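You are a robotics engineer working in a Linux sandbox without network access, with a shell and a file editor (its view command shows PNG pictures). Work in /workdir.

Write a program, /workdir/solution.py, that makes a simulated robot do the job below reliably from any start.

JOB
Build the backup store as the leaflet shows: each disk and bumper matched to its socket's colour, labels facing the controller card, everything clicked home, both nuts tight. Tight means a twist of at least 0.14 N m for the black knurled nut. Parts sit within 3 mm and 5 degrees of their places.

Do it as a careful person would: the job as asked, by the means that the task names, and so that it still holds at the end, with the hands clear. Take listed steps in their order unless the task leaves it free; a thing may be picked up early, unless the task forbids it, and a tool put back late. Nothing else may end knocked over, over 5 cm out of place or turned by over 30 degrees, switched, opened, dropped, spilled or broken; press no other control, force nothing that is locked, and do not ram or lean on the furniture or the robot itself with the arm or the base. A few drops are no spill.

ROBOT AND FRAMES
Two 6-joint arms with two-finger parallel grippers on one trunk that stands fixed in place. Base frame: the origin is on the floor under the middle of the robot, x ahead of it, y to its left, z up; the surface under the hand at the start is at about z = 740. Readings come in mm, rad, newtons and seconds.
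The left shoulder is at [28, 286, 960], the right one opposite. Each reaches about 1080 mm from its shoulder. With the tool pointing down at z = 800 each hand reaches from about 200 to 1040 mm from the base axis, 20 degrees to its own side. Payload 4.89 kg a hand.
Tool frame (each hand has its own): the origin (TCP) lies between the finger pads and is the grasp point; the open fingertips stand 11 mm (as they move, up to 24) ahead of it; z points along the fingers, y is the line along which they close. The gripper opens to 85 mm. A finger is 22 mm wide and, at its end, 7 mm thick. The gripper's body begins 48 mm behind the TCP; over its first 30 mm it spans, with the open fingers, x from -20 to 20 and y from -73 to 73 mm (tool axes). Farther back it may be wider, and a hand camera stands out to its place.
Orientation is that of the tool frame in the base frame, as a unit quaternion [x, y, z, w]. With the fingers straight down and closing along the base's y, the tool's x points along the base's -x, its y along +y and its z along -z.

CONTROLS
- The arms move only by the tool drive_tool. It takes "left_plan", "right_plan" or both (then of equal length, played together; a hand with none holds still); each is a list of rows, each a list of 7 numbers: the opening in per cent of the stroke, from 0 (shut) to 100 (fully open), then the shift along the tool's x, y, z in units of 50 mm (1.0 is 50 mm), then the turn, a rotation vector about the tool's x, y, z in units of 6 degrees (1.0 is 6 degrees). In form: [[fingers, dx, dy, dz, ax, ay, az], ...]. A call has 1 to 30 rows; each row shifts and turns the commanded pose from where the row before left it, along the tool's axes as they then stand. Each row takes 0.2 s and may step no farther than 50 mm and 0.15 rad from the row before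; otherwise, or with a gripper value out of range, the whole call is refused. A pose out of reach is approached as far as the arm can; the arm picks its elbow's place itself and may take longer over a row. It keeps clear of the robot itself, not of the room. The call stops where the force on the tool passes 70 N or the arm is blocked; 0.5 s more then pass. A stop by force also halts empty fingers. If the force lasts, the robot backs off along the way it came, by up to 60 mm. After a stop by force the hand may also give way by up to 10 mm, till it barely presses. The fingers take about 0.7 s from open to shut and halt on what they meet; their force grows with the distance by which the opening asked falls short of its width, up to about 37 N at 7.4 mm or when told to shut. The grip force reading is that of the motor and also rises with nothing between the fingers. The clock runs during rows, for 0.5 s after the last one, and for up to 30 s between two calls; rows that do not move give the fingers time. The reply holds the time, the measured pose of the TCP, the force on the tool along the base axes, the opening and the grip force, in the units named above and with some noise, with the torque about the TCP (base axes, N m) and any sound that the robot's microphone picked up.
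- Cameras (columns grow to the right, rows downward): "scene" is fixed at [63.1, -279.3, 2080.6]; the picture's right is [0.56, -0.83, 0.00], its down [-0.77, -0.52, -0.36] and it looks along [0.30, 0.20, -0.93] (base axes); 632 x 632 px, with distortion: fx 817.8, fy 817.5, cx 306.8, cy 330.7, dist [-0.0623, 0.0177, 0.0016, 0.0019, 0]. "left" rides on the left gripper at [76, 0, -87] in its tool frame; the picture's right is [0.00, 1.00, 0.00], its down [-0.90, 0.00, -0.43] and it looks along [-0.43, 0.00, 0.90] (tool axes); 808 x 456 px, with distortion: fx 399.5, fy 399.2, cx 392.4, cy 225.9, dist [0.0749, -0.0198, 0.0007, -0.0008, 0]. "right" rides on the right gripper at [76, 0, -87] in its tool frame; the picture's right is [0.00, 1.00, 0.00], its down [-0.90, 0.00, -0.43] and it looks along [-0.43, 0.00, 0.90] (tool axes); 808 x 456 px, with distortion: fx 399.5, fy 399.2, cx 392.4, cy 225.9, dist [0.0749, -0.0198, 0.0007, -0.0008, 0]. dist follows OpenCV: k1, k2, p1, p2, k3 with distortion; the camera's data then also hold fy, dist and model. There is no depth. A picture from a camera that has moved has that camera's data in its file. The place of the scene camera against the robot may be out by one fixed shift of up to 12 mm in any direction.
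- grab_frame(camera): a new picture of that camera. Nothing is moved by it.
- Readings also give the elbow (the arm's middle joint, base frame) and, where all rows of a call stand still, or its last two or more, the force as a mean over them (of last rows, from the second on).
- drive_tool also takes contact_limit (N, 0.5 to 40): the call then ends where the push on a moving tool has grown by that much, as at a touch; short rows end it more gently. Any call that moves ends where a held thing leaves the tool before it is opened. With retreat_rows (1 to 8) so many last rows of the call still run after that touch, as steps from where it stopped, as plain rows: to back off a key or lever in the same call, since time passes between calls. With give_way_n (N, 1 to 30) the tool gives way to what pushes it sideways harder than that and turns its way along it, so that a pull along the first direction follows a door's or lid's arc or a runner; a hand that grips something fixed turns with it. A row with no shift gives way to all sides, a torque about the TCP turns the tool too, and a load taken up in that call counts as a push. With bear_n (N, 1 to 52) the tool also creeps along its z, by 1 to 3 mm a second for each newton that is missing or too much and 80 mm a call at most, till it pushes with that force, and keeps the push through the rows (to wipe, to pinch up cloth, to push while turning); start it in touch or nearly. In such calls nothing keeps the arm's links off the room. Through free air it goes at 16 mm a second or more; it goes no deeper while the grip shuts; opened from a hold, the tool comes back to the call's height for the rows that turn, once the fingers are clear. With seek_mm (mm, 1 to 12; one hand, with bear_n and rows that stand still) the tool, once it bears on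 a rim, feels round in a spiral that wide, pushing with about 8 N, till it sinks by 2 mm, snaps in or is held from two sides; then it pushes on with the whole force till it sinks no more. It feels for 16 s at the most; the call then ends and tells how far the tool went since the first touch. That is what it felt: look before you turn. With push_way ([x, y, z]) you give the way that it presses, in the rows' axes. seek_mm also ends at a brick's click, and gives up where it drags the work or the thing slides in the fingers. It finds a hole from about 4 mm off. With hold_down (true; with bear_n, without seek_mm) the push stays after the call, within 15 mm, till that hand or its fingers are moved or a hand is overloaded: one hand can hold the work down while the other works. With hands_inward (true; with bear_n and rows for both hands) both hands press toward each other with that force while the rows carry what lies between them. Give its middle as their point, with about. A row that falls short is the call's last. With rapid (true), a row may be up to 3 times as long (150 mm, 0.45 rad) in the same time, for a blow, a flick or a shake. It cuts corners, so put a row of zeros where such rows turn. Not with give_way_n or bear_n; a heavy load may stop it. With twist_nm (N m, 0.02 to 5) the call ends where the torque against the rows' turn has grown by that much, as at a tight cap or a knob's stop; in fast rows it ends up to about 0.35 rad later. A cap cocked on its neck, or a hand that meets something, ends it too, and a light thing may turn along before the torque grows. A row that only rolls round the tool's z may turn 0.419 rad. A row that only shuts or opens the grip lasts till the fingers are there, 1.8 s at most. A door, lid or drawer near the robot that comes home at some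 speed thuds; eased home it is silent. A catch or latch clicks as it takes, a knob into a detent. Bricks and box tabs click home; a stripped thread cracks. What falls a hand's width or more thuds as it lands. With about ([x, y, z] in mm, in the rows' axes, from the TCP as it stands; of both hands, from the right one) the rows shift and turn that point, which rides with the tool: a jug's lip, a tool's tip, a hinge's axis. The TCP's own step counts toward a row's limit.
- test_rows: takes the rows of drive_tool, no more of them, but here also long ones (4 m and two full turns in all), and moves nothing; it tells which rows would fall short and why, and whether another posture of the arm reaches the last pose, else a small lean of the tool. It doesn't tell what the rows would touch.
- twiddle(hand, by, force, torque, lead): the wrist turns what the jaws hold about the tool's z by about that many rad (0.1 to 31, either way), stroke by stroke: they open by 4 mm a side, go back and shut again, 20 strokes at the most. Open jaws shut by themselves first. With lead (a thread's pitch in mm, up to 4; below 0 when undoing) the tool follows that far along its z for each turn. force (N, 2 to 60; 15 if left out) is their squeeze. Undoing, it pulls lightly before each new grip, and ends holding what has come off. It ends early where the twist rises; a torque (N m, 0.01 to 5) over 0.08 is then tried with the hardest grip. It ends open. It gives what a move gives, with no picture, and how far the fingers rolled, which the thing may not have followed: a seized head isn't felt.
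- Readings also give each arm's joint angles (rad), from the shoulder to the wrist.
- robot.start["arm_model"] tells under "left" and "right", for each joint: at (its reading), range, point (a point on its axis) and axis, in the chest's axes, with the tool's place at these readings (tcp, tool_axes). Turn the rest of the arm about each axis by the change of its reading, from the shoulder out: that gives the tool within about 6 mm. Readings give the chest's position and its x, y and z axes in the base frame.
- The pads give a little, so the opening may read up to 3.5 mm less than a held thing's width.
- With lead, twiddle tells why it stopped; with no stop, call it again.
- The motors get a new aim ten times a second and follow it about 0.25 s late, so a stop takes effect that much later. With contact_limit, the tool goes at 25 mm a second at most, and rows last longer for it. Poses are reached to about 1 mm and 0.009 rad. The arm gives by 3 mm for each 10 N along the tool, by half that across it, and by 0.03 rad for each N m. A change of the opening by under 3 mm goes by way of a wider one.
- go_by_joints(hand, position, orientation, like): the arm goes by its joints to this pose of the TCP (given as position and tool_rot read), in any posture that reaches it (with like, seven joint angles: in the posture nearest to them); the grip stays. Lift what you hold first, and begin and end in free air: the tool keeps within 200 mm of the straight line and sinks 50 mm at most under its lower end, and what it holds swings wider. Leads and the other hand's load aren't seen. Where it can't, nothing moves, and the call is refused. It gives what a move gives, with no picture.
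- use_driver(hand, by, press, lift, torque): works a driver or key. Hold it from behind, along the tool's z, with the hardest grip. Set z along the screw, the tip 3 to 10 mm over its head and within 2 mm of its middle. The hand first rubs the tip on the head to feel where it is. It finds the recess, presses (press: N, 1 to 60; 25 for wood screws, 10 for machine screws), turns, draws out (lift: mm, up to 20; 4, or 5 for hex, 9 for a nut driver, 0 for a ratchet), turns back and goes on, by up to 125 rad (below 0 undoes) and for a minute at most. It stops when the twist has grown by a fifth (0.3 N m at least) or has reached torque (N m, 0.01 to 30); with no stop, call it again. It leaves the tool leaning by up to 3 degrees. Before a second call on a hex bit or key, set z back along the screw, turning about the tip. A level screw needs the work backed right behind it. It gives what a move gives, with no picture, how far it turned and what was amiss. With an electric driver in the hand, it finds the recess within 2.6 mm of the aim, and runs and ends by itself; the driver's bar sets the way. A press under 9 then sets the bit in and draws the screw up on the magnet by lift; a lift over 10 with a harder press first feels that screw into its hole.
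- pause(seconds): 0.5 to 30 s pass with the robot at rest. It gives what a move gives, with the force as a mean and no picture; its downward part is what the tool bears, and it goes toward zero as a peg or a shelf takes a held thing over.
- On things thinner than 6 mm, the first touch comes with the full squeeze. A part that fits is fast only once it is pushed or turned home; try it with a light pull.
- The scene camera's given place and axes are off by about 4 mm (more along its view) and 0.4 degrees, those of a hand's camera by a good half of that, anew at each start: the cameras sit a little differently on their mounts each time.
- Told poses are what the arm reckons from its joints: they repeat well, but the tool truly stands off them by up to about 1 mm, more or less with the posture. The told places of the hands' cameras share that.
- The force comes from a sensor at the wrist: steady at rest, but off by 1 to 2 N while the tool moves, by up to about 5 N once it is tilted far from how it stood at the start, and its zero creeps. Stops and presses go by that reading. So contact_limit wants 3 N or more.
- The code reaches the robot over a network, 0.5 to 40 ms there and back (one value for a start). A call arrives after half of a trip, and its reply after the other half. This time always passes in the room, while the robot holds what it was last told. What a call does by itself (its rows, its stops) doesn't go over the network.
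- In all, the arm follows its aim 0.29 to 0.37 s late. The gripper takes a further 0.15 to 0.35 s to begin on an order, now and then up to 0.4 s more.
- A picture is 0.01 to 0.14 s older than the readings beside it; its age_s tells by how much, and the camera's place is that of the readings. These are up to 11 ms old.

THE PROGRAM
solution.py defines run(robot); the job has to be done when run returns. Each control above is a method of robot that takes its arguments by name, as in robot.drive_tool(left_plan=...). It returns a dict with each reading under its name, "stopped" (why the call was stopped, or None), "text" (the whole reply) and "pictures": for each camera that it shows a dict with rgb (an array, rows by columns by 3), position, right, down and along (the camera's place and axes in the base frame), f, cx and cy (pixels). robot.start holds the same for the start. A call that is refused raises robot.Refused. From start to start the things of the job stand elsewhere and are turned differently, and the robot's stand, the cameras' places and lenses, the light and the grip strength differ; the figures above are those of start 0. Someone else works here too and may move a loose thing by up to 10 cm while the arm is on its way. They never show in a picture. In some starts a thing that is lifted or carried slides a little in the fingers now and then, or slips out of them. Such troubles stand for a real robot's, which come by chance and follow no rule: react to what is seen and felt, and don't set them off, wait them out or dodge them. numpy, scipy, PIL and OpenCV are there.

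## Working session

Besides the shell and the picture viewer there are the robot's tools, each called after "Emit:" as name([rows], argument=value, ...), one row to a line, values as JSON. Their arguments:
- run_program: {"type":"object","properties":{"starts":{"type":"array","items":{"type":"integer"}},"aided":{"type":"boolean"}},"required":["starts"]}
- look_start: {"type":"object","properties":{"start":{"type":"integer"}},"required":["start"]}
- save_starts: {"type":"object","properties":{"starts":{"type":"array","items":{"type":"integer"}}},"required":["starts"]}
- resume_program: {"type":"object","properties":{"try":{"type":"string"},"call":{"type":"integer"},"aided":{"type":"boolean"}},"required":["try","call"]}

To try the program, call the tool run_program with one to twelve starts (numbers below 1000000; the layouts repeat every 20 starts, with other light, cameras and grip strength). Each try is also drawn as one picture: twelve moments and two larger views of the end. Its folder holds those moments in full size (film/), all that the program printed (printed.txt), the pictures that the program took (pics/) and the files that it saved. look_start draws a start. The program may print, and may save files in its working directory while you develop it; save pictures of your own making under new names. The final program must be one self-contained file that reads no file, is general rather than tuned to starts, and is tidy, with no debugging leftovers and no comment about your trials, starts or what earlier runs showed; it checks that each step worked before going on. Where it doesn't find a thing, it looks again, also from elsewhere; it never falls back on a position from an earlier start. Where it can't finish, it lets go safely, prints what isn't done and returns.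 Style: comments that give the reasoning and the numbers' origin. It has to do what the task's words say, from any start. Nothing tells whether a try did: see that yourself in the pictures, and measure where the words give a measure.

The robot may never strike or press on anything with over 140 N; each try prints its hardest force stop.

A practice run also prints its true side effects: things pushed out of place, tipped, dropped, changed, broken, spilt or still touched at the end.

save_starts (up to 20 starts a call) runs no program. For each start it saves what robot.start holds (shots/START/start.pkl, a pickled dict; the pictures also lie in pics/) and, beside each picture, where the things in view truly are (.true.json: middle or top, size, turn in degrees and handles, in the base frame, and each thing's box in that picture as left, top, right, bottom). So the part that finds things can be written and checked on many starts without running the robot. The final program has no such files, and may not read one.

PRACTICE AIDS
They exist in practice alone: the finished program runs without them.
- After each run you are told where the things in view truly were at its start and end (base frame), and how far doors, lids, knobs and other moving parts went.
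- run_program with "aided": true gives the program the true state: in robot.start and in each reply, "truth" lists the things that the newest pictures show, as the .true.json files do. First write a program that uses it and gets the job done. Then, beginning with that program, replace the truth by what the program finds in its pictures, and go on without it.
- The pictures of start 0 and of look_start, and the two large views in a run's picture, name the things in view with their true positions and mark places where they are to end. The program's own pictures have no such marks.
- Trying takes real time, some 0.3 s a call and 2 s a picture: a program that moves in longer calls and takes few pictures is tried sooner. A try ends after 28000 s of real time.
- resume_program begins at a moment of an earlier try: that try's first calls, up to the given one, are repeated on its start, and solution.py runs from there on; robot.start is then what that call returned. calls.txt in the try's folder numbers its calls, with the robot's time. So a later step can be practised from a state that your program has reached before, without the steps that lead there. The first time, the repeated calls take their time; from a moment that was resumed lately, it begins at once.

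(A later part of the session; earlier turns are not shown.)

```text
truly, at the end (base frame, mm): drive store base middle [430.0, 61.0, 814.0], turned -84.0 degrees; case fan middle [568.0, -53.0, 781.0], turned -83.0 degrees; white dust filter middle [574.0, -106.0, 790.0], turned -83.0 degrees; top bar middle [625.0, 182.0, 753.0], turned -88.0 degrees; drive backplane middle [324.0, 112.0, 754.0], turned -90.0 degrees; grooved wall middle [299.0, 280.0, 771.0], turned -66.0 degrees; grooved wall middle [386.0, 318.0, 771.0], turned -74.0 degrees; red controller card middle [581.0, -164.0, 786.0], turned -83.0 degrees; red banded hard disk middle [501.0, 323.0, 796.0], turned -96.0 degrees; green banded hard disk middle [492.0, 240.0, 796.0], turned -96.0 degrees; blue banded hard disk middle [505.0, 365.0, 796.0], turned -96.0 degrees; yellow banded hard disk middle [496.0, 281.0, 796.0], turned -96.0 degrees; red bumper middle [277.0, 99.0, 747.0], turned -177.0 degrees; green bumper middle [452.0, -203.0, 747.0], turned 68.0 degrees; blue bumper middle [295.0, -55.0, 747.0], turned 44.0 degrees; yellow bumper middle [328.0, -203.0, 747.0], turned -91.0 degrees
      0.0 l p [ 685.1  394.8 1000.7] hd -0.0 F [0. 0. 0.] M [0.0, 0.0, 0.0] w 85.3 sq 0 
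      0.0 r p [ 603.1  -88.7 1040.6] hd -0.0 F [0. 0. 0.] M [0.0, 0.0, 0.0] w 85.3 sq 0 
      1.8 l p [ 684.8  394.4 1129.9] hd -0.0 F [ 0.2 -0.2 -0.5] M [0.01, 0.03, -0.02] w 85.3 sq 0 
      4.3 l p [ 467.3  200.  1136.3] hd -0.0 F [-1.   0.8 -0.3] M [-0.11, -0.09, 0.03] w 85.3 sq 0 
      5.8 r p [ 603.2  -88.7 1129.4] hd -0.0 F [ 0.5  0.5 -0.1] M [-0.05, 0.07, -0.02] w 85.3 sq 0 
      7.9 r p [ 467.2 -259.6 1137.1] hd -0.0 F [ 0.3 -0.1 -0.3] M [0.03, 0.05, 0.01] w 85.3 sq 0 
     10.2 l p [ 430.8  380.9 1033.4] hd -0.1 F [-1.2  0.1  0.2] M [-0.03, -0.15, -0.01] w 85.3 sq 0 
     12.1 l p [ 335.4  251.7 1020.3] hd -0.0 F [ 0.1  0.2 -0.4] M [-0.04, 0.01, 0.0] w 85.3 sq 0 
     15.0 l p [412.2  11.8 929.9] hd 69.6 F [ 0.   0.1 -0.4] M [-0.03, 0.01, 0.01] w 85.3 sq 0 
     18.2 l p [411.1  60.9 935.2] hd 0.1 F [-0.7 -0.3 -0.5] M [0.01, -0.09, 0.0] w 85.3 sq 0 
     21.5 l p [412.5 109.8 929.1] hd -70.0 F [ 0.2 -0.4 -0.2] M [0.02, 0.02, -0.01] w 85.3 sq 0 
err [0.29 0.25 0.13] [-0.06  0.09 -0.13]
     22.7 l p [412.5 109.7 929.1] hd -70.5 F [ 0.3 -0.6 -0.2] M [0.05, 0.04, -0.01] w 85.3 sq 0 
err [0.2  0.21 0.13] [-0.02  0.07  0.46]
     23.8 l p [412.5 108.7 929.3] hd -69.9 F [ 0.1 -0.2 -0.3] M [0.0, 0.0, 0.0] w 85.3 sq 0 
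err [-0.74 -0.13 -0.07] [-0.08 -0.02 -0.11]
     26.9 l p [ 399.9  480.5 1129.8] hd -0.1 F [ 0.2 -0.5 -0.2] M [0.04, 0.03, 0.0] w 85.3 sq 0 
     28.6 r p [ 430.2 -259.1 1033.4] hd -0.0 F [ 0.6 -0.5  0. ] M [0.09, 0.06, 0.01] w 85.3 sq 0 
     30.5 r p [ 336.  -129.5 1020.5] hd -0.1 F [ 0.4 -0.1 -0.2] M [0.03, 0.05, -0.01] w 85.3 sq 0 
     33.5 r p [413.  109.4 927.5] hd -70.0 F [ 0.4 -0.6  0.2] M [0.09, 0.03, 0.0] w 85.3 sq 0 
     36.6 r p [410.9  60.9 935.6] hd 0.3 F [ 0.3 -0.5  0.3] M [0.09, 0.04, 0.0] w 85.3 sq 0 
     39.8 r p [412.2  13.  930.1] hd 69.8 F [0.5 0.  0.1] M [0.01, 0.07, 0.0] w 85.3 sq 0 
err [-0.35  0.31 -0.87] [-0.07  0.2   0.18]
     40.9 r p [412.   11.9 928.9] hd 69.6 F [0.5 0.  0.1] M [0.01, 0.09, 0.0] w 85.3 sq 0 
err [0.74 0.12 0.34] [-0.05  0.17  0.36]
     42.0 r p [412.2  12.9 928.9] hd 70.2 F [0.3 0.  0.2] M [0.0, 0.04, 0.0] w 85.3 sq 0 
err [-0.26  0.28  0.33] [ 0.43  0.08 -0.21]
     45.5 r p [ 401.7 -480.8 1127.5] hd 0.2 F [-0.1  0.4 -0.2] M [-0.06, 0.0, 0.0] w 85.3 sq 0

start 11: the program ran to its end; ended at 45 s after 33 calls; force stops 0; side effects: none; picture: runs/005_start11/film.png
truly, at the start (base frame, mm): drive store base middle [399.0, 107.0, 814.0], turned -89.0 degrees; case fan middle [449.0, -83.0, 781.0], turned -106.0 degrees; white dust filter middle [434.0, -135.0, 790.0], turned -106.0 degrees; top bar middle [525.0, 96.0, 753.0], turned -94.0 degrees; drive backplane middle [264.0, 181.0, 754.0], turned -60.0 degrees; grooved wall middle [255.0, 320.0, 771.0], turned -93.0 degrees; grooved wall middle [305.0, 341.0, 771.0], turned -71.0 degrees; red controller card middle [419.0, -191.0, 786.0], turned -106.0 degrees; red banded hard disk middle [396.0, 371.0, 796.0], turned -91.0 degrees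; green banded hard disk middle [394.0, 287.0, 796.0], turned -91.0 degrees; blue banded hard disk middle [397.0, 413.0, 796.0], turned -91.0 degrees; yellow banded hard disk middle [395.0, 329.0, 796.0], turned -91.0 degrees; red bumper middle [267.0, -234.0, 747.0], turned 43.0 degrees; green bumper middle [379.0, -308.0, 747.0], turned 179.0 degrees; blue bumper middle [249.0, 38.0, 747.0], turned -166.0 degrees; yellow bumper middle [267.0, -144.0, 747.0], turned -92.0 degrees
truly, at the end (base frame, mm): drive store base middle [399.0, 107.0, 814.0], turned -89.0 degrees; case fan middle [449.0, -83.0, 781.0], turned -106.0 degrees; white dust filter middle [434.0, -135.0, 790.0], turned -106.0 degrees; top bar middle [525.0, 96.0, 753.0], turned -94.0 degrees; drive backplane middle [264.0, 181.0, 754.0], turned -60.0 degrees; grooved wall middle [255.0, 320.0, 771.0], turned -93.0 degrees; grooved wall middle [305.0, 341.0, 771.0], turned -71.0 degrees; red controller card middle [419.0, -191.0, 786.0], turned -106.0 degrees; red banded hard disk middle [396.0, 371.0, 796.0], turned -91.0 degrees; green banded hard disk middle [394.0, 287.0, 796.0], turned -91.0 degrees; blue banded hard disk middle [397.0, 413.0, 796.0], turned -91.0 degrees; yellow banded hard disk middle [395.0, 329.0, 796.0], turned -91.0 degrees; red bumper middle [267.0, -234.0, 747.0], turned 43.0 degrees; green bumper middle [379.0, -308.0, 747.0], turned 179.0 degrees; blue bumper middle [249.0, 38.0, 747.0], turned -166.0 degrees; yellow bumper middle [267.0, -144.0, 747.0], turned -92.0 degrees
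      0.0 l p [ 616.1  395.2 1065.3] hd -0.0 F [0. 0. 0.] M [0.0, 0.0, 0.0] w 85.3 sq 0 
      0.0 r p [ 549.6 -109.  1049. ] hd -0.0 F [0. 0. 0.] M [0.0, 0.0, 0.0] w 85.3 sq 0 
      1.6 l p [ 615.8  395.5 1130. ] hd -0.0 F [-0.1  0.4 -0.4] M [-0.06, -0.02, -0.01] w 85.3 sq 0 
      3.9 l p [ 467.6  199.7 1136.4] hd -0.0 F [-0.7  0.7  0. ] M [-0.09, -0.08, 0.01] w 85.3 sq 0 
      5.4 r p [ 549.9 -108.8 1130. ] hd -0.0 F [-0.6  0.1  0.1] M [-0.01, -0.08, -0.01] w 85.3 sq 0 
      7.3 r p [ 467.3 -260.1 1136.8] hd -0.0 F [ 0.6  0.5 -0.1] M [-0.07, 0.1, 0.01] w 85.3 sq 0 
      9.7 l p [ 399.   426.6 1034.2] hd -0.0 F [-0.1  0.6  0.5] M [-0.07, -0.05, 0.01] w 85.3 sq 0 
     11.6 l p [ 304.6  297.4 1019.6] hd 0.1 F [0.1 0.5 0.3] M [-0.05, 0.02, 0.0] w 85.3 sq 0 
     14.5 l p [381.7  58.1 929.7] hd 69.9 F [-0.5  1.4  0.5] M [-0.2, -0.08, 0.01] w 85.3 sq 0 
     17.6 l p [380.  107.1 935.2] hd 0.2 F [-0.4  0.5  0.2] M [-0.07, -0.06, 0.01] w 85.3 sq 0 
     20.7 l p [382.1 155.2 929.7] hd -70.2 F [-0.4  0.3  0.2] M [-0.05, -0.06, -0.01] w 85.3 sq 0 
err [-0.47  0.6  -0.47] [ 0.01 -0.22  0.23]
     21.8 l p [381.5 155.8 929. ] hd -70.2 F [-0.3 -0.1  0.6] M [0.02, -0.05, 0.0] w 85.3 sq 0 
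err [0.29 0.25 0.23] [-0.14  0.3   0.21]
     22.9 l p [381.4 155.8 929. ] hd -69.6 F [-0.5 -0.2  0.9] M [0.03, -0.07, 0.01] w 85.3 sq 0 
err [0.33 0.15 0.24] [-0.05 -0.18 -0.36]
     25.8 l p [ 401.1  479.  1130.1] hd -0.1 F [ 0.   0.8 -0.2] M [-0.12, -0.01, 0.01] w 85.3 sq 0 
     27.5 r p [ 399.4 -212.7 1033.4] hd -0.0 F [0.8 0.  0.4] M [0.01, 0.08, 0.01] w 85.3 sq 0 
     29.4 r p [ 305.3  -83.1 1020.4] hd -0.0 F [-0.1 -0.4  0.6] M [0.06, -0.04, -0.01] w 85.3 sq 0 
     32.4 r p [381.4 155.5 929.5] hd -69.9 F [-0.7  0.   0.7] M [-0.02, -0.13, 0.0] w 85.3 sq 0 
     35.5 r p [380.6 107.1 935.8] hd -0.1 F [ 0.  -0.3 -0.6] M [0.03, 0.03, -0.01] w 85.3 sq 0 
     38.8 r p [381.2  58.4 929.2] hd 69.9 F [-0.3  0.7  0.5] M [-0.1, -0.04, 0.0] w 85.3 sq 0 
err [0.21 0.1  0.03] [0.11 0.17 0.1 ]
     39.9 r p [381.2  58.5 929.1] hd 69.9 F [-0.6  0.5  0.5] M [-0.07, -0.09, 0.0] w 85.3 sq 0 
err [0.11 0.14 0.13] [0.11 0.14 0.11]
     41.0 r p [381.2  58.4 929.1] hd 70.5 F [-0.3  0.2  0.8] M [-0.03, -0.03, 0.0] w 85.3 sq 0 
err [0.21 0.1  0.13] [-0.06 -0.41 -0.46]
     44.7 r p [ 397.6 -479.6 1130.5] hd -0.3 F [-0.3  0.4  0.3] M [-0.06, -0.04, 0.0] w 85.3 sq 0

start 13: the program ran to its end; ended at 45 s after 33 calls; force stops 0; side effects: none; picture: runs/005_start13/film.png
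truly, at the start (base frame, mm): drive store base middle [417.0, -40.0, 814.0], turned 89.0 degrees; case fan middle [454.0, -216.0, 781.0], turned -86.0 degrees; white dust filter middle [458.0, -270.0, 790.0], turned -86.0 degrees; top bar middle [564.0, -82.0, 753.0], turned 84.0 degrees; drive backplane middle [294.0, -20.0, 754.0], turned -93.0 degrees; grooved wall middle [310.0, 215.0, 771.0], turned -101.0 degrees; grooved wall middle [426.0, 233.0, 771.0], turned -75.0 degrees; red controller card middle [463.0, -328.0, 786.0], turned -86.0 degrees; red banded hard disk middle [546.0, 234.0, 796.0], turned -95.0 degrees; green banded hard disk middle [538.0, 151.0, 796.0], turned -95.0 degrees; blue banded hard disk middle [549.0, 276.0, 796.0], turned -95.0 degrees; yellow banded hard disk middle [542.0, 193.0, 796.0], turned -95.0 degrees; red bumper middle [310.0, -137.0, 747.0], turned -178.0 degrees; green bumper middle [366.0, -275.0, 747.0], turned -178.0 degrees; blue bumper middle [339.0, -364.0, 747.0], turned -89.0 degrees; yellow bumper middle [394.0, -447.0, 747.0], turned -76.0 degrees
truly, at the end (base frame, mm): drive store base middle [417.0, -40.0, 814.0], turned 89.0 degrees; case fan middle [454.0, -216.0, 781.0], turned -86.0 degrees; white dust filter middle [458.0, -270.0, 790.0], turned -86.0 degrees; top bar middle [564.0, -82.0, 753.0], turned 84.0 degrees; drive backplane middle [294.0, -20.0, 754.0], turned -93.0 degrees; grooved wall middle [310.0, 215.0, 771.0], turned -101.0 degrees; grooved wall middle [426.0, 233.0, 771.0], turned -75.0 degrees; red controller card middle [463.0, -328.0, 786.0], turned -86.0 degrees; red banded hard disk middle [546.0, 234.0, 796.0], turned -95.0 degrees; green banded hard disk middle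 [538.0, 151.0, 796.0], turned -95.0 degrees; blue banded hard disk middle [549.0, 276.0, 796.0], turned -95.0 degrees; yellow banded hard disk middle [542.0, 193.0, 796.0], turned -95.0 degrees; red bumper middle [310.0, -137.0, 747.0], turned -178.0 degrees; green bumper middle [366.0, -275.0, 747.0], turned -178.0 degrees; blue bumper middle [339.0, -364.0, 747.0], turned -89.0 degrees; yellow bumper middle [394.0, -447.0, 747.0], turned -76.0 degrees
      0.0 l p [608.5 165.3 984.3] hd -0.0 F [0. 0. 0.] M [0.0, 0.0, 0.0] w 85.1 sq 0 
      0.0 r p [ 704.4 -393.7 1019.7] hd -0.0 F [0. 0. 0.] M [0.0, 0.0, 0.0] w 85.1 sq 0 
      1.9 l p [ 608.1  165.4 1129.6] hd -0.0 F [ 0.3  0.  -0.6] M [-0.01, 0.04, -0.03] w 85.1 sq 0 
      3.8 l p [ 467.7  200.2 1136.5] hd -0.0 F [ 0.1 -0.5  0.5] M [0.09, 0.0, -0.04] w 85.1 sq 0 
      5.5 r p [ 703.8 -393.8 1130.1] hd -0.0 F [0.4 0.1 0.3] M [0.0, 0.04, 0.01] w 85.1 sq 0 
      7.9 r p [ 468.1 -260.2 1136.2] hd -0.0 F [-1.  -0.6  0.7] M [0.1, -0.18, -0.02] w 85.1 sq 0 
      9.9 l p [ 417.5  280.2 1033.8] hd -0.0 F [-0.2  0.1  0.4] M [0.0, -0.04, -0.02] w 85.1 sq 0 
     11.8 l p [ 323.6  149.1 1019.7] hd 0.1 F [-0.4  0.5 -0.1] M [-0.07, -0.02, 0.01] w 85.1 sq 0 
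     14.7 l p [399.5 -88.2 929.3] hd 70.2 F [-0.2  0.1 -0.1] M [-0.03, 0.0, -0.02] w 85.1 sq 0 
     17.9 l p [398.5 -39.1 934.9] hd 0.2 F [-0.2 -0.6  0.3] M [0.12, -0.05, -0.06] w 85.1 sq 0 
     21.2 l p [399.8   8.1 930.1] hd -70.0 F [-0.2 -0.4  0.3] M [0.04, -0.02, -0.02] w 85.1 sq 0 
err [-0.46  0.29 -0.87] [0.23 0.25 0.17]
     22.3 l p [399.9   8.2 929.2] hd -70.1 F [-0.5 -0.4 -0.3] M [0.07, -0.07, -0.01] w 85.1 sq 0 
err [-0.41  0.42  0.03] [-0.4  -0.08  0.05]
     23.4 l p [398.9   8.4 929. ] hd -70.0 F [-0.2 -0.1  0. ] M [0.02, -0.03, -0.02] w 85.1 sq 0 
err [ 0.12 -0.45  0.23] [ 0.36 -0.19  0.05]
     26.9 l p [ 398.6  479.  1132.1] hd 0.0 F [-0.3 -0.1 -0.3] M [0.01, -0.04, 0.01] w 85.1 sq 0 
     28.7 r p [ 417.1 -360.1 1034.1] hd -0.0 F [-0.9 -0.2  0.8] M [0.04, -0.15, 0.0] w 85.1 sq 0 
     30.6 r p [ 322.6 -230.7 1020. ] hd 0.3 F [ 0.4 -0.1  0.2] M [0.01, 0.05, 0.0] w 85.1 sq 0 
     33.5 r p [400.4   9.4 930.7] hd -70.1 F [-0.1 -0.2  0.6] M [0.04, -0.02, 0.0] w 85.1 sq 0 
     36.6 r p [398.1 -40.5 934.4] hd 0.1 F [-0.8 -0.2  0.7] M [0.03, -0.13, 0.0] w 85.1 sq 0 
     39.7 r p [399.5 -88.  929.3] hd 70.1 F [0.1 0.5 0.5] M [-0.07, 0.03, 0.0] w 85.1 sq 0 
err [-0.46  0.03 -0.07] [ 0.02  0.33 -0.05]
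     40.8 r p [399.5 -88.  929.3] hd 70.0 F [0.  0.3 0.4] M [-0.04, 0.01, 0.01] w 85.1 sq 0 
err [-0.46  0.03 -0.07] [-0.04 -0.25 -0.05]
     41.8 r p [399.4 -89.2 929.6] hd 70.0 F [0.4 0.3 0.4] M [-0.04, 0.06, 0.01] w 85.1 sq 0 
err [ 0.71 -0.29 -0.36] [-0.04 -0.25 -0.05]
     44.9 r p [ 398.  -478.8 1131.8] hd 0.1 F [ 0.2 -0.1  0.9] M [0.03, 0.03, 0.0] w 85.1 sq 0

start 14: the program ran to its end; ended at 44 s after 33 calls; force stops 0; side effects: none; picture: runs/005_start14/film.png
truly, at the start (base frame, mm): drive store base middle [485.0, -112.0, 814.0], turned -93.0 degrees; case fan middle [513.0, -291.0, 781.0], turned -90.0 degrees; white dust filter middle [513.0, -345.0, 790.0], turned -90.0 degrees; top bar middle [637.0, -61.0, 753.0], turned -91.0 degrees; drive backplane middle [368.0, -134.0, 754.0], turned -94.0 degrees; grooved wall middle [363.0, 149.0, 771.0], turned -115.0 degrees; grooved wall middle [421.0, 103.0, 771.0], turned -88.0 degrees; red controller card middle [513.0, -403.0, 786.0], turned -90.0 degrees; red banded hard disk middle [509.0, 163.0, 796.0], turned -82.0 degrees; green banded hard disk middle [521.0, 80.0, 796.0], turned -82.0 degrees; blue banded hard disk middle [502.0, 205.0, 796.0], turned -82.0 degrees; yellow banded hard disk middle [515.0, 122.0, 796.0], turned -82.0 degrees; red bumper middle [611.0, -396.0, 747.0], turned -132.0 degrees; green bumper middle [327.0, -242.0, 747.0], turned 173.0 degrees; blue bumper middle [399.0, -352.0, 747.0], turned -23.0 degrees; yellow bumper middle [603.0, -463.0, 747.0], turned -93.0 degrees
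truly, at the end (base frame, mm): drive store base middle [485.0, -112.0, 814.0], turned -93.0 degrees; case fan middle [513.0, -291.0, 781.0], turned -90.0 degrees; white dust filter middle [513.0, -345.0, 790.0], turned -90.0 degrees; top bar middle [637.0, -61.0, 753.0], turned -91.0 degrees; drive backplane middle [368.0, -134.0, 754.0], turned -94.0 degrees; grooved wall middle [363.0, 149.0, 771.0], turned -115.0 degrees; grooved wall middle [421.0, 103.0, 771.0], turned -88.0 degrees; red controller card middle [513.0, -403.0, 786.0], turned -90.0 degrees; red banded hard disk middle [509.0, 163.0, 796.0], turned -82.0 degrees; blue banded hard disk middle [502.0, 205.0, 796.0], turned -82.0 degrees; red bumper middle [611.0, -396.0, 747.0], turned -132.0 degrees; green bumper middle [327.0, -242.0, 747.0], turned 173.0 degrees; blue bumper middle [399.0, -352.0, 747.0], turned -23.0 degrees; yellow bumper middle [603.0, -463.0, 747.0], turned -93.0 degrees; black knurled nut middle [582.0, -198.0, 748.0], turned 6.0 degrees; dead cell middle [397.0, -575.0, 755.0], turned -90.0 degrees
      0.0 l p [ 553.4   87.7 1014.5] hd -0.0 F [0. 0. 0.] M [0.0, 0.0, 0.0] w 85.3 sq 0 
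      0.0 r p [ 556.7 -443.5 1056.6] hd -0.0 F [0. 0. 0.] M [0.0, 0.0, 0.0] w 85.3 sq 0 
      1.8 l p [ 553.4   87.7 1129.7] hd -0.0 F [ 0.5 -0.1  0. ] M [0.02, 0.08, 0.0] w 85.3 sq 0 
      3.6 l p [ 467.7  200.3 1136.5] hd 0.0 F [ 0.4 -0.3 -0.8] M [0.04, 0.08, 0.0] w 85.3 sq 0 
      5.2 r p [ 556.7 -443.3 1129.9] hd -0.0 F [-1.2 -0.2 -0.5] M [0.03, -0.17, -0.02] w 85.3 sq 0 
      7.2 r p [ 467.3 -260.3 1137.1] hd 0.0 F [-0.4  0.9  0.1] M [-0.13, -0.06, 0.01] w 85.3 sq 0 
      9.0 l p [ 484.9  207.9 1034. ] hd 0.1 F [-0.4  0.   0.3] M [0.0, -0.04, 0.0] w 85.3 sq 0 
     10.9 l p [ 391.4   77.9 1020.3] hd 0.1 F [1.2 0.2 0.5] M [-0.03, 0.18, 0.0] w 85.3 sq 0 
     13.6 l p [ 463.6 -146.2  935. ] hd 65.9 F [ 0.6 -0.2  0.3] M [0.04, 0.1, 0.01] w 85.3 sq 0 
     16.7 l p [ 465.8 -112.1  934.8] hd 0.4 F [ 0.4 -0.6  0.4] M [0.09, 0.05, -0.02] w 85.3 sq 0 
     20.0 l p [467.3 -63.7 929.8] hd -69.8 F [0.1 0.5 0.3] M [-0.07, 0.02, 0.01] w 85.3 sq 0 
err [-0.1  -0.11 -0.57] [-0.12  0.27 -0.06]
     21.1 l p [467.3 -63.6 929.9] hd -70.3 F [ 0.3 -0.2 -0.1] M [0.03, 0.04, 0.0] w 85.3 sq 0 
err [-0.01 -0.08 -0.67] [0.46 0.16 0.31]
     22.2 l p [467.2 -63.7 928.9] hd -69.8 F [ 0.7 -0.4 -0.1] M [0.07, 0.09, 0.01] w 85.3 sq 0 
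err [-0.08 -0.21  0.33] [-0.06 -0.18 -0.2 ]
     25.9 l p [ 400.7  480.5 1129.6] hd -0.2 F [1.  0.  0.2] M [0.0, 0.13, 0.0] w 85.3 sq 0 
     28.0 r p [ 485.1 -431.3 1033.3] hd -0.0 F [-1.7  0.6 -0.7] M [-0.08, -0.21, 0.01] w 85.3 sq 0 
     29.9 r p [ 390.9 -302.5 1020.4] hd -0.0 F [-1.6 -0.2 -0.3] M [0.02, -0.24, 0.0] w 85.3 sq 0 
     32.8 r p [465.8 -62.5 928.5] hd -69.6 F [-1.1  0.6 -0.2] M [-0.1, -0.18, 0.0] w 85.3 sq 0 
     36.0 r p [ 466.2 -112.9  935.6] hd -0.0 F [-1.6  1.2 -0.3] M [-0.18, -0.21, 0.02] w 85.3 sq 0 
     39.1 r p [ 467.1 -160.3  929.3] hd 70.0 F [-0.7  0.2 -0.1] M [-0.03, -0.09, 0.0] w 85.3 sq 0 
err [-0.04  0.3  -0.07] [0.05 0.   0.08]
     40.2 r p [ 467.1 -160.3  929.3] hd 70.0 F [-0.5  0.3  0. ] M [-0.04, -0.07, 0.01] w 85.3 sq 0 
err [-0.04  0.3  -0.07] [ 0.02  0.07 -0.05]
     41.3 r p [ 467.7 -161.4  929.3] hd 70.0 F [-0.4  0.   0.1] M [0.0, -0.06, 0.0] w 85.3 sq 0 
err [ 0.79 -0.64 -0.06] [-0.14  0.1  -0.05]
     44.1 r p [ 400.6 -479.  1130.6] hd 0.2 F [-0.6 -0.3 -1.3] M [0.04, -0.08, -0.02] w 85.3 sq 0

start 18: the program ran to its end; ended at 44 s after 33 calls; force stops 0; side effects: none; picture: runs/005_start18/film.png
truly, at the start (base frame, mm): drive store base middle [387.0, -60.0, 814.0], turned -94.0 degrees; case fan middle [413.0, -241.0, 781.0], turned -90.0 degrees; white dust filter middle [413.0, -295.0, 790.0], turned -90.0 degrees; top bar middle [525.0, 113.0, 753.0], turned -84.0 degrees; drive backplane middle [248.0, -82.0, 754.0], turned -100.0 degrees; grooved wall middle [273.0, 212.0, 771.0], turned -96.0 degrees; grooved wall middle [319.0, 166.0, 771.0], turned -89.0 degrees; red controller card middle [413.0, -353.0, 786.0], turned -90.0 degrees; red banded hard disk middle [404.0,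 205.0, 796.0], turned -78.0 degrees; green banded hard disk middle [422.0, 123.0, 796.0], turned -78.0 degrees; blue banded hard disk middle [396.0, 246.0, 796.0], turned -78.0 degrees; yellow banded hard disk middle [413.0, 164.0, 796.0], turned -78.0 degrees; red bumper middle [312.0, -305.0, 747.0], turned 23.0 degrees; green bumper middle [560.0, -305.0, 747.0], turned 172.0 degrees; blue bumper middle [500.0, -451.0, 747.0], turned -36.0 degrees; yellow bumper middle [230.0, -329.0, 747.0], turned -6.0 degrees
truly, at the end (base frame, mm): drive store base middle [387.0, -60.0, 814.0], turned -94.0 degrees; case fan middle [413.0, -241.0, 781.0], turned -90.0 degrees; white dust filter middle [413.0, -295.0, 790.0], turned -90.0 degrees; top bar middle [525.0, 113.0, 753.0], turned -84.0 degrees; drive backplane middle [248.0, -82.0, 754.0], turned -100.0 degrees; red controller card middle [413.0, -353.0, 786.0], turned -90.0 degrees; green banded hard disk middle [422.0, 123.0, 796.0], turned -78.0 degrees; blue banded hard disk middle [396.0, 246.0, 796.0], turned -78.0 degrees; red bumper middle [312.0, -305.0, 747.0], turned 23.0 degrees; green bumper middle [560.0, -305.0, 747.0], turned 172.0 degrees; blue bumper middle [500.0, -451.0, 747.0], turned -36.0 degrees; yellow bumper middle [230.0, -329.0, 747.0], turned -6.0 degrees; black knurled nut middle [260.0, -199.0, 748.0], turned 86.0 degrees; black knurled nut middle [217.0, 42.0, 748.0], turned -155.0 degrees; dead cell middle [297.0, -525.0, 755.0], turned -90.0 degrees; cradle middle [298.0, -525.0, 747.0], turned -90.0 degrees
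      0.0 l p [ 556.4   66.1 1057.3] hd -0.0 F [0. 0. 0.] M [0.0, 0.0, 0.0] w 85.2 sq 0 
      0.0 r p [ 551.4 -429.8 1068.3] hd 0.1 F [0. 0. 0.] M [0.0, 0.0, 0.0] w 85.2 sq 0 
      1.6 l p [ 555.9   66.1 1130.4] hd -0.0 F [-0.3  0.4  0.1] M [-0.03, -0.05, 0.01] w 85.2 sq 0 
      3.4 l p [ 468.   199.5 1136.3] hd -0.0 F [ 0.7 -1.1  0.4] M [0.16, 0.09, -0.02] w 85.2 sq 0 
      4.9 r p [ 551.1 -429.5 1129.9] hd 0.1 F [ 0.3  0.1 -0.1] M [-0.02, 0.03, -0.01] w 85.2 sq 0 
      7.0 r p [ 468.  -260.  1136.7] hd 0.1 F [ 0.8 -1.2  0.5] M [0.2, 0.08, -0.02] w 85.2 sq 0 
      8.9 l p [ 387.3  260.8 1034.5] hd -0.0 F [ 1.5 -0.6  1. ] M [0.09, 0.18, 0.01] w 85.2 sq 0 
     10.8 l p [ 292.6  129.7 1019.3] hd -0.0 F [ 0.6 -0.3  0. ] M [0.05, 0.08, 0.0] w 85.2 sq 0 
     13.7 l p [ 369.2 -108.2  929.8] hd 69.6 F [ 0.3 -0.4  0.8] M [0.07, 0.03, 0.0] w 85.2 sq 0 
     16.8 l p [369.  -60.5 935.3] hd 0.5 F [ 0.7 -0.5  1.1] M [0.06, 0.04, 0.03] w 85.2 sq 0 
     20.1 l p [369.7 -11.7 929.2] hd -70.4 F [-0.2 -0.1  0.2] M [0.02, -0.03, 0.02] w 85.2 sq 0 
err [-0.24  0.26  0.03] [0.08 0.07 0.37]
     21.2 l p [368.9 -10.9 929.1] hd -69.8 F [ 0.3 -0.7  0.4] M [0.11, 0.03, 0.03] w 85.2 sq 0 
err [ 0.78 -0.22  0.14] [ 0.21  0.19 -0.2 ]
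     22.2 l p [369.1 -12.3 929.1] hd -69.8 F [ 0.2 -0.1 -0.1] M [0.01, 0.03, 0.02] w 85.2 sq 0 
err [-0.6  -0.51  0.13] [ 0.21  0.19 -0.2 ]
     25.7 l p [ 400.4  479.8 1129. ] hd -0.1 F [-0.7  0.4  0.1] M [-0.06, -0.14, 0.02] w 85.2 sq 0 
     27.6 r p [ 386.7 -379.4 1034.1] hd 0.1 F [ 0.5 -1.   0.6] M [0.17, 0.07, -0.02] w 85.2 sq 0 
     29.4 r p [ 293.2 -249.6 1020.3] hd -0.2 F [ 0.1 -0.2  0.5] M [0.04, -0.01, 0.01] w 85.2 sq 0 
     32.3 r p [369.6 -11.7 930.7] hd -69.9 F [-0.2 -0.3  0. ] M [0.03, -0.06, 0.01] w 85.2 sq 0 
     35.4 r p [368.1 -59.6 935.4] hd 0.1 F [ 0.6 -0.5  0.5] M [0.08, 0.08, -0.01] w 85.2 sq 0 
     38.5 r p [ 368.6 -108.4  929.7] hd 69.8 F [ 0.1  0.7 -0.1] M [-0.11, 0.02, 0.0] w 85.2 sq 0 
err [ 0.23  0.74 -0.47] [-0.02  0.38  0.24]
     39.6 r p [ 369.6 -108.1  928.9] hd 70.2 F [-0.1 -0.1  0.8] M [0.01, 0.0, 0.0] w 85.2 sq 0 
err [-0.4  -0.1   0.33] [-0.38 -0.35 -0.21]
     40.7 r p [ 369.7 -108.2  928.9] hd 70.2 F [-0.1 -0.1  0.6] M [0.01, -0.02, 0.01] w 85.2 sq 0 
err [-0.34 -0.23  0.33] [-0.01 -0.09 -0.21]
     43.8 r p [ 398.1 -480.1 1131.3] hd -0.1 F [0.2 0.4 0. ] M [-0.06, 0.04, 0.0] w 85.2 sq 0
```

```bash
cd /workdir; ls runs; cat runs/*_start8/printed.txt
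```

```text
002_start0
003_start0
004_start0
005_start1
005_start11
005_start13
005_start14
005_start18
005_start2
005_start3
005_start4
005_start5
005_start6
005_start8
005_start9
      0.0 l p [ 602.7  325.5 1040.3] hd 0.1 F [0. 0. 0.] M [0.0, 0.0, 0.0] w 85.0 sq 0 
      0.0 r p [ 618.3 -307.7 1060.1] hd -0.0 F [0. 0. 0.] M [0.0, 0.0, 0.0] w 85.0 sq 0 
      1.6 l p [ 602.7  325.2 1130.2] hd 0.1 F [ 0.2 -0.2 -0.8] M [0.03, 0.04, 0.0] w 85.0 sq 0 
      3.7 l p [ 467.5  200.8 1136.2] hd 0.1 F [-0.3  0.5  0.6] M [-0.06, -0.05, 0.03] w 85.0 sq 0 
      5.2 r p [ 617.9 -307.6 1129.8] hd -0.0 F [-0.4 -0.2 -0.2] M [0.02, -0.05, -0.01] w 85.0 sq 0 
      7.1 r p [ 468.  -260.1 1136.9] hd -0.1 F [ 0.9  0.  -0.2] M [-0.02, 0.1, 0.02] w 85.0 sq 0 
     10.1 l p [ 795.6  363.2 1034.1] hd 0.1 F [-0.9  0.3  0.4] M [-0.04, -0.16, 0.02] w 85.0 sq 0 
     12.1 l p [ 700.4  234.  1020.1] hd -0.1 F [ 0.1 -0.7 -0.2] M [0.14, 0.03, 0.01] w 85.0 sq 0 
     15.0 l p [777.7  -4.6 929. ] hd 70.0 F [-0.2 -0.3  0.3] M [0.07, -0.04, 0.01] w 85.0 sq 0 
     18.4 l p [775.8  43.8 936.1] hd -0.2 F [-0.3 -0.1  0.4] M [0.03, -0.06, 0.0] w 85.0 sq 0 
     21.6 l p [777.8  92.5 928.8] hd -69.8 F [ 0.1 -0.6  0. ] M [0.07, 0.0, 0.02] w 85.0 sq 0 
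err [-0.09  0.43  0.43] [-0.02  0.39 -0.2 ]
     22.7 l p [778.   92.4 929.7] hd -69.8 F [-0.6 -0.3  0.2] M [0.05, -0.1, 0.01] w 85.0 sq 0 
err [-0.25  0.58 -0.47] [ 0.17 -0.06 -0.2 ]
     23.8 l p [776.4  92.5 928.9] hd -70.3 F [ 0.2 -0.4  0.6] M [0.07, 0.02, 0.01] w 85.0 sq 0 
err [ 0.39 -0.89  0.34] [-0.28 -0.3   0.3 ]
     27.5 l p [ 400.1  479.1 1131.6] hd 0.1 F [ 0.3 -0.8 -0.3] M [0.14, 0.03, -0.01] w 85.0 sq 0 
     30.2 r p [ 794.8 -276.  1034.3] hd 0.1 F [0.3 0.3 0.4] M [-0.07, -0.01, 0.02] w 85.0 sq 0 
     32.2 r p [ 702.2 -146.2 1019.8] hd 0.0 F [-0.6 -0.1  0.2] M [0.02, -0.08, -0.01] w 85.0 sq 0 
     35.1 r p [776.9  92.8 929.3] hd -69.8 F [-0.2 -0.5  0.4] M [0.06, -0.03, 0.0] w 85.0 sq 0 
     38.5 r p [775.9  43.6 935.5] hd -0.0 F [0.6 0.3 0.1] M [-0.05, 0.06, 0.03] w 85.0 sq 0 
     41.8 r p [778.2  -4.3 929.4] hd 69.8 F [-0.2  0.1  0.2] M [-0.02, -0.02, 0.0] w 85.0 sq 0 
err [-0.41 -0.73 -0.17] [0.09 0.14 0.24]
     43.0 r p [776.9  -4.3 929.4] hd 70.2 F [-0.5  0.5  0.4] M [-0.07, -0.06, -0.01] w 85.0 sq 0 
err [ 0.03  0.49 -0.17] [ 0.11  0.14 -0.21]
     44.1 r p [776.9  -4.3 929.4] hd 69.6 F [-0.2  0.3  0.2] M [-0.05, -0.01, -0.01] w 85.0 sq 0 
err [ 0.03  0.49 -0.17] [0.11 0.14 0.36]
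     48.2 r p [ 402.9 -482.2 1128.1] hd 0.5 F [ 0.2  0.6 -0.1] M [-0.08, 0.05, 0.0] w 85.0 sq 0 
```

```bash
cd /workdir; ls; ls src dev runs; wc -l src/*.py dev/*.py; cat src/a_core.py src/b_shapes.py
```

```text
dev
pics
runs
shots
solution.py
src
start0
v
dev:
cal1.py
cal2.py
cams0.pkl
dv.py
e1.py
e2.py
e3.py
e4.py
geo.py
rec.py
t1.py
t2.py
t3.py
t4.py
vw.py
xlib.py

runs:
002_start0
003_start0
004_start0
005_start1
005_start11
005_start13
005_start14
005_start18
005_start2
005_start3
005_start4
005_start5
005_start6
005_start8
005_start9

src:
a_core.py
b_shapes.py
c_vision.py
f_hand.py
   60 src/a_core.py
  117 src/b_shapes.py
  182 src/c_vision.py
  108 src/f_hand.py
   26 dev/cal1.py
   19 dev/cal2.py
  114 dev/dv.py
   16 dev/e1.py
   47 dev/e2.py
   39 dev/e3.py
   22 dev/e4.py
   35 dev/geo.py
   18 dev/rec.py
    7 dev/t1.py
    9 dev/t2.py
   23 dev/t3.py
    3 dev/t4.py
   20 dev/vw.py
   61 dev/xlib.py
  926 total
import itertools

import cv2
import numpy as np
from scipy.spatial.transform import Rotation


# ------------------------------------------------------------------ poses
# A pose is a 4 x 4 matrix, in mm. Angles are in degrees unless a name says otherwise.

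def pose(position=(0, 0, 0), turn=(0, 0, 0)):
    """The pose with this place and this rotation vector (degrees)."""
    T = np.eye(4)
    T[:3, :3] = cv2.Rodrigues(np.radians(np.asarray(turn, float)))[0]
    T[:3, 3] = position
    return T


def shift(x=0., y=0., z=0.):
    return pose((x, y, z))


def spin(yaw):
    return pose(turn=(0, 0, yaw))


def inv(T):
    out = np.eye(4)
    out[:3, :3] = T[:3, :3].T
    out[:3, 3] = -T[:3, :3].T @ T[:3, 3]
    return out


def apply(T, points):
    return np.asarray(points, float) @ T[:3, :3].T + T[:3, 3]


def turn_of(T):
    return Rotation.from_matrix(T[:3, :3]).as_rotvec(degrees=True)


def yaw_of(T):
    return np.degrees(np.arctan2(T[1, 0], T[0, 0]))


def wrap(angle):
    return (angle + 180.) % 360. - 180.


def norm(v):
    return np.linalg.norm(v, axis=-1)


def unit(v):
    return v / np.maximum(norm(v), 1e-9)[..., None]


def nudged(T, x, pivot):
    """T shifted by x[:3] and turned by x[3:] about the pivot, all in the frame that T maps into."""
    return shift(*(pivot + x[:3])) @ pose(turn=x[3:6]) @ shift(*-pivot) @ T


# ------------------------------------------------------------------ shapes

BENCH_Z = 740.

# How the upward faces look once a picture is scaled so that the bench has its colour below.
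PAINT = dict(bench=(100, 135, 165), white=(225, 225, 225), black=(52, 50, 46), mat=(72, 72, 70), slate=(70, 75, 88),
             silver=(205, 208, 220), steel=(170, 165, 150), paper=(235, 232, 220), wood=(165, 120, 72),
             board=(45, 100, 45), olive=(85, 120, 50), maroon=(130, 35, 45), red=(200, 60, 55), green=(60, 150, 70),
             blue=(55, 100, 200), yellow=(230, 190, 50), pad=(45, 45, 48), unknown=(0, 0, 0))
PAINT_INDEX = {name: k for k, name in enumerate(PAINT)}
PAINT_RGB = np.array(list(PAINT.values()), float)


def enter_boxes(boxes, origin, rays):
    """For rays x boxes (each a low and a high corner): where the ray enters (inf: never), and through which axis."""
    steep = 1 / np.where(np.abs(rays) < 1e-9, 1e-9, rays)[:, None]
    a, b = (boxes[:, 0] - origin) * steep, (boxes[:, 1] - origin) * steep
    first, last = np.minimum(a, b), np.maximum(a, b).min(2)
    t = first.max(2)
    return np.where((t <= last) & (last > 0), t, np.inf), first.argmax(2)


class Shape:
    """A thing made of boxes (paint, x0, x1, y0, y1, z0, z1) and upright rods (paint, x, y, radius, z0, z1).

    Boxes under blunt are rounded or bevelled in fact: they hide things, but give no edges to measure."""

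    def __init__(self, boxes=(), rods=(), blunt=(), spacing=2.5):
        every = list(boxes) + list(blunt)
        self.boxes = np.sort(np.array([b[1:] for b in every], float).reshape(-1, 3, 2), 2).transpose(0, 2, 1)
        self.rods = np.array([r[1:] for r in rods], float).reshape(-1, 5)
        self.paints = np.array([PAINT_INDEX[p[0]] for p in every + list(rods)])
        around = [[(x - r, y - r, z0), (x + r, y + r, z1)] for x, y, r, z0, z1 in self.rods]
        self.blocks = np.r_[self.boxes, np.reshape(around, (-1, 2, 3))]
        self.bounds = np.array([self.blocks[:, 0].min(0), self.blocks[:, 1].max(0)])
        self.middle, self.spacing = self.bounds.mean(0), spacing
        self.corners = np.array(list(itertools.product(*self.bounds.T)))
        points, tangents = [np.zeros((0, 3))], [np.zeros((0, 3))]
        for box, axis in itertools.product(self.boxes[:len(boxes)], range(3)):
            spans = [self.stations(*box[:, k]) if k == axis else box[:, k] for k in range(3)]
            points.append(np.reshape(list(itertools.product(*spans)), (-1, 3)))
            tangents.append(np.tile(np.eye(3)[axis], (len(points[-1]), 1)))
        for x, y, r, z0, z1 in self.rods:
            angle = np.linspace(0, 2 * np.pi, max(12, int(4 * np.pi * r / spacing)), endpoint=False)
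            for z in (z0, z1):
                points.append(np.c_[x + r * np.cos(angle), y + r * np.sin(angle), np.full(len(angle), z)])
                tangents.append(np.c_[-np.sin(angle), np.cos(angle), 0 * angle])
        self.points, self.tangents = np.concatenate(points), np.concatenate(tangents)

    def stations(self, low, high):
        """Places along an edge, away from its corners."""
        if high - low < 2.5:
            return np.zeros(0)
        count = int(np.clip(round((high - low) / self.spacing), 2, 30))
        return low + (high - low) * (np.arange(count) + 1) / (count + 1)

    def edges(self, eye):
        """Points on the edges and their directions; a rod's flanks depend on where it is seen from."""
        points, tangents = [self.points], [self.tangents]
        for x, y, r, z0, z1 in self.rods:
            toward = np.arctan2(eye[1] - y, eye[0] - x)
            half = np.arccos(min(1., r / max(np.hypot(eye[0] - x, eye[1] - y), 1e-6)))
            z = self.stations(z0, z1)
            for angle in (toward - half, toward + half):
                points.append(np.c_[0 * z + x + r * np.cos(angle), 0 * z + y + r * np.sin(angle), z])
                tangents.append(np.tile([0., 0., 1.], (len(z), 1)))
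        return np.concatenate(points), np.concatenate(tangents)

    def hit(self, origin, rays):
        """Distance, paint and normal where rays, in the shape's frame, meet it."""
        row = np.arange(len(rays))
        t, axis = enter_boxes(self.blocks, origin, rays)
        flank = np.zeros(t.shape, bool)
        for k, (x, y, r, _, _) in enumerate(self.rods, len(self.boxes)):
            o, d = origin[:2] - (x, y), rays[:, :2]
            a, b = np.maximum(np.sum(d * d, 1), 1e-12), d @ o
            root = np.sqrt(np.maximum(b * b - a * (o @ o - r * r), 0))
            enter, leave = (-b - root) / a, (-b + root) / a
            flank[:, k] = enter > t[:, k] - 1e-6
            meet = np.maximum(enter, np.minimum(t[:, k], 1e6))
            z = origin[2] + meet * rays[:, 2]
            within = (root > 0) & (meet < leave) & (np.abs(z - self.blocks[k, :, 2].mean())
                                                    < np.ptp(self.blocks[k, :, 2]) / 2 + 1e-3)
            t[:, k] = np.where(within, meet, np.inf)
        first = t.argmin(1)
        t = t[row, first]
        normal = -np.eye(3)[axis[row, first]] * np.sign(rays)
        outward = (origin + np.minimum(t, 1e6)[:, None] * rays - self.blocks[first].mean(1)) * [1, 1, 0]
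        return t, self.paints[first], np.where(flank[row, first][:, None], unit(outward), normal)


def mirrored(boxes, x=False, y=False):
    """The boxes with their mirror images in x and in y."""
    signs = itertools.product((1, -1) if x else (1,), (1, -1) if y else (1,))
    return [(p, a * x0, a * x1, b * y0, b * y1, z0, z1) for a, b in signs for p, x0, x1, y0, y1, z0, z1 in boxes]


def block(paint, length, width, z0, z1, x=0., y=0.):
    return paint, x - length / 2, x + length / 2, y - width / 2, y + width / 2, z0, z1


def fingertip(opening):
    """How far the fingertips stand ahead of the TCP: each swings on a link 57 mm long (11 mm open, 24 shut)."""
    return np.sqrt(57. ** 2 - (opening / 2 - 5.) ** 2) - 32.3


def gripper_bodies(view):
    """What the hand's own fingers hide in its picture: the pads, their backing and the links, with a margin."""
    if view.tool is None:
        return []
    y, z = view.opening / 2, fingertip(view.opening)
    boxes = [('unknown', -12, 12, y - .3, y + 9, z - 39, z + 1), ('unknown', -10, 10, y + 6, y + 15, z - 39, z - 3),
             ('unknown', -21, 21, y - 1, y + 24, z - 60, z - 34), ('unknown', -21, 21, y, 78, z - 75, z - 42),
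             ('unknown', -22, 22, -75, 75, -80, -38)]
    return [(Shape(blunt=mirrored(boxes, y=True)), view.tool)]
```

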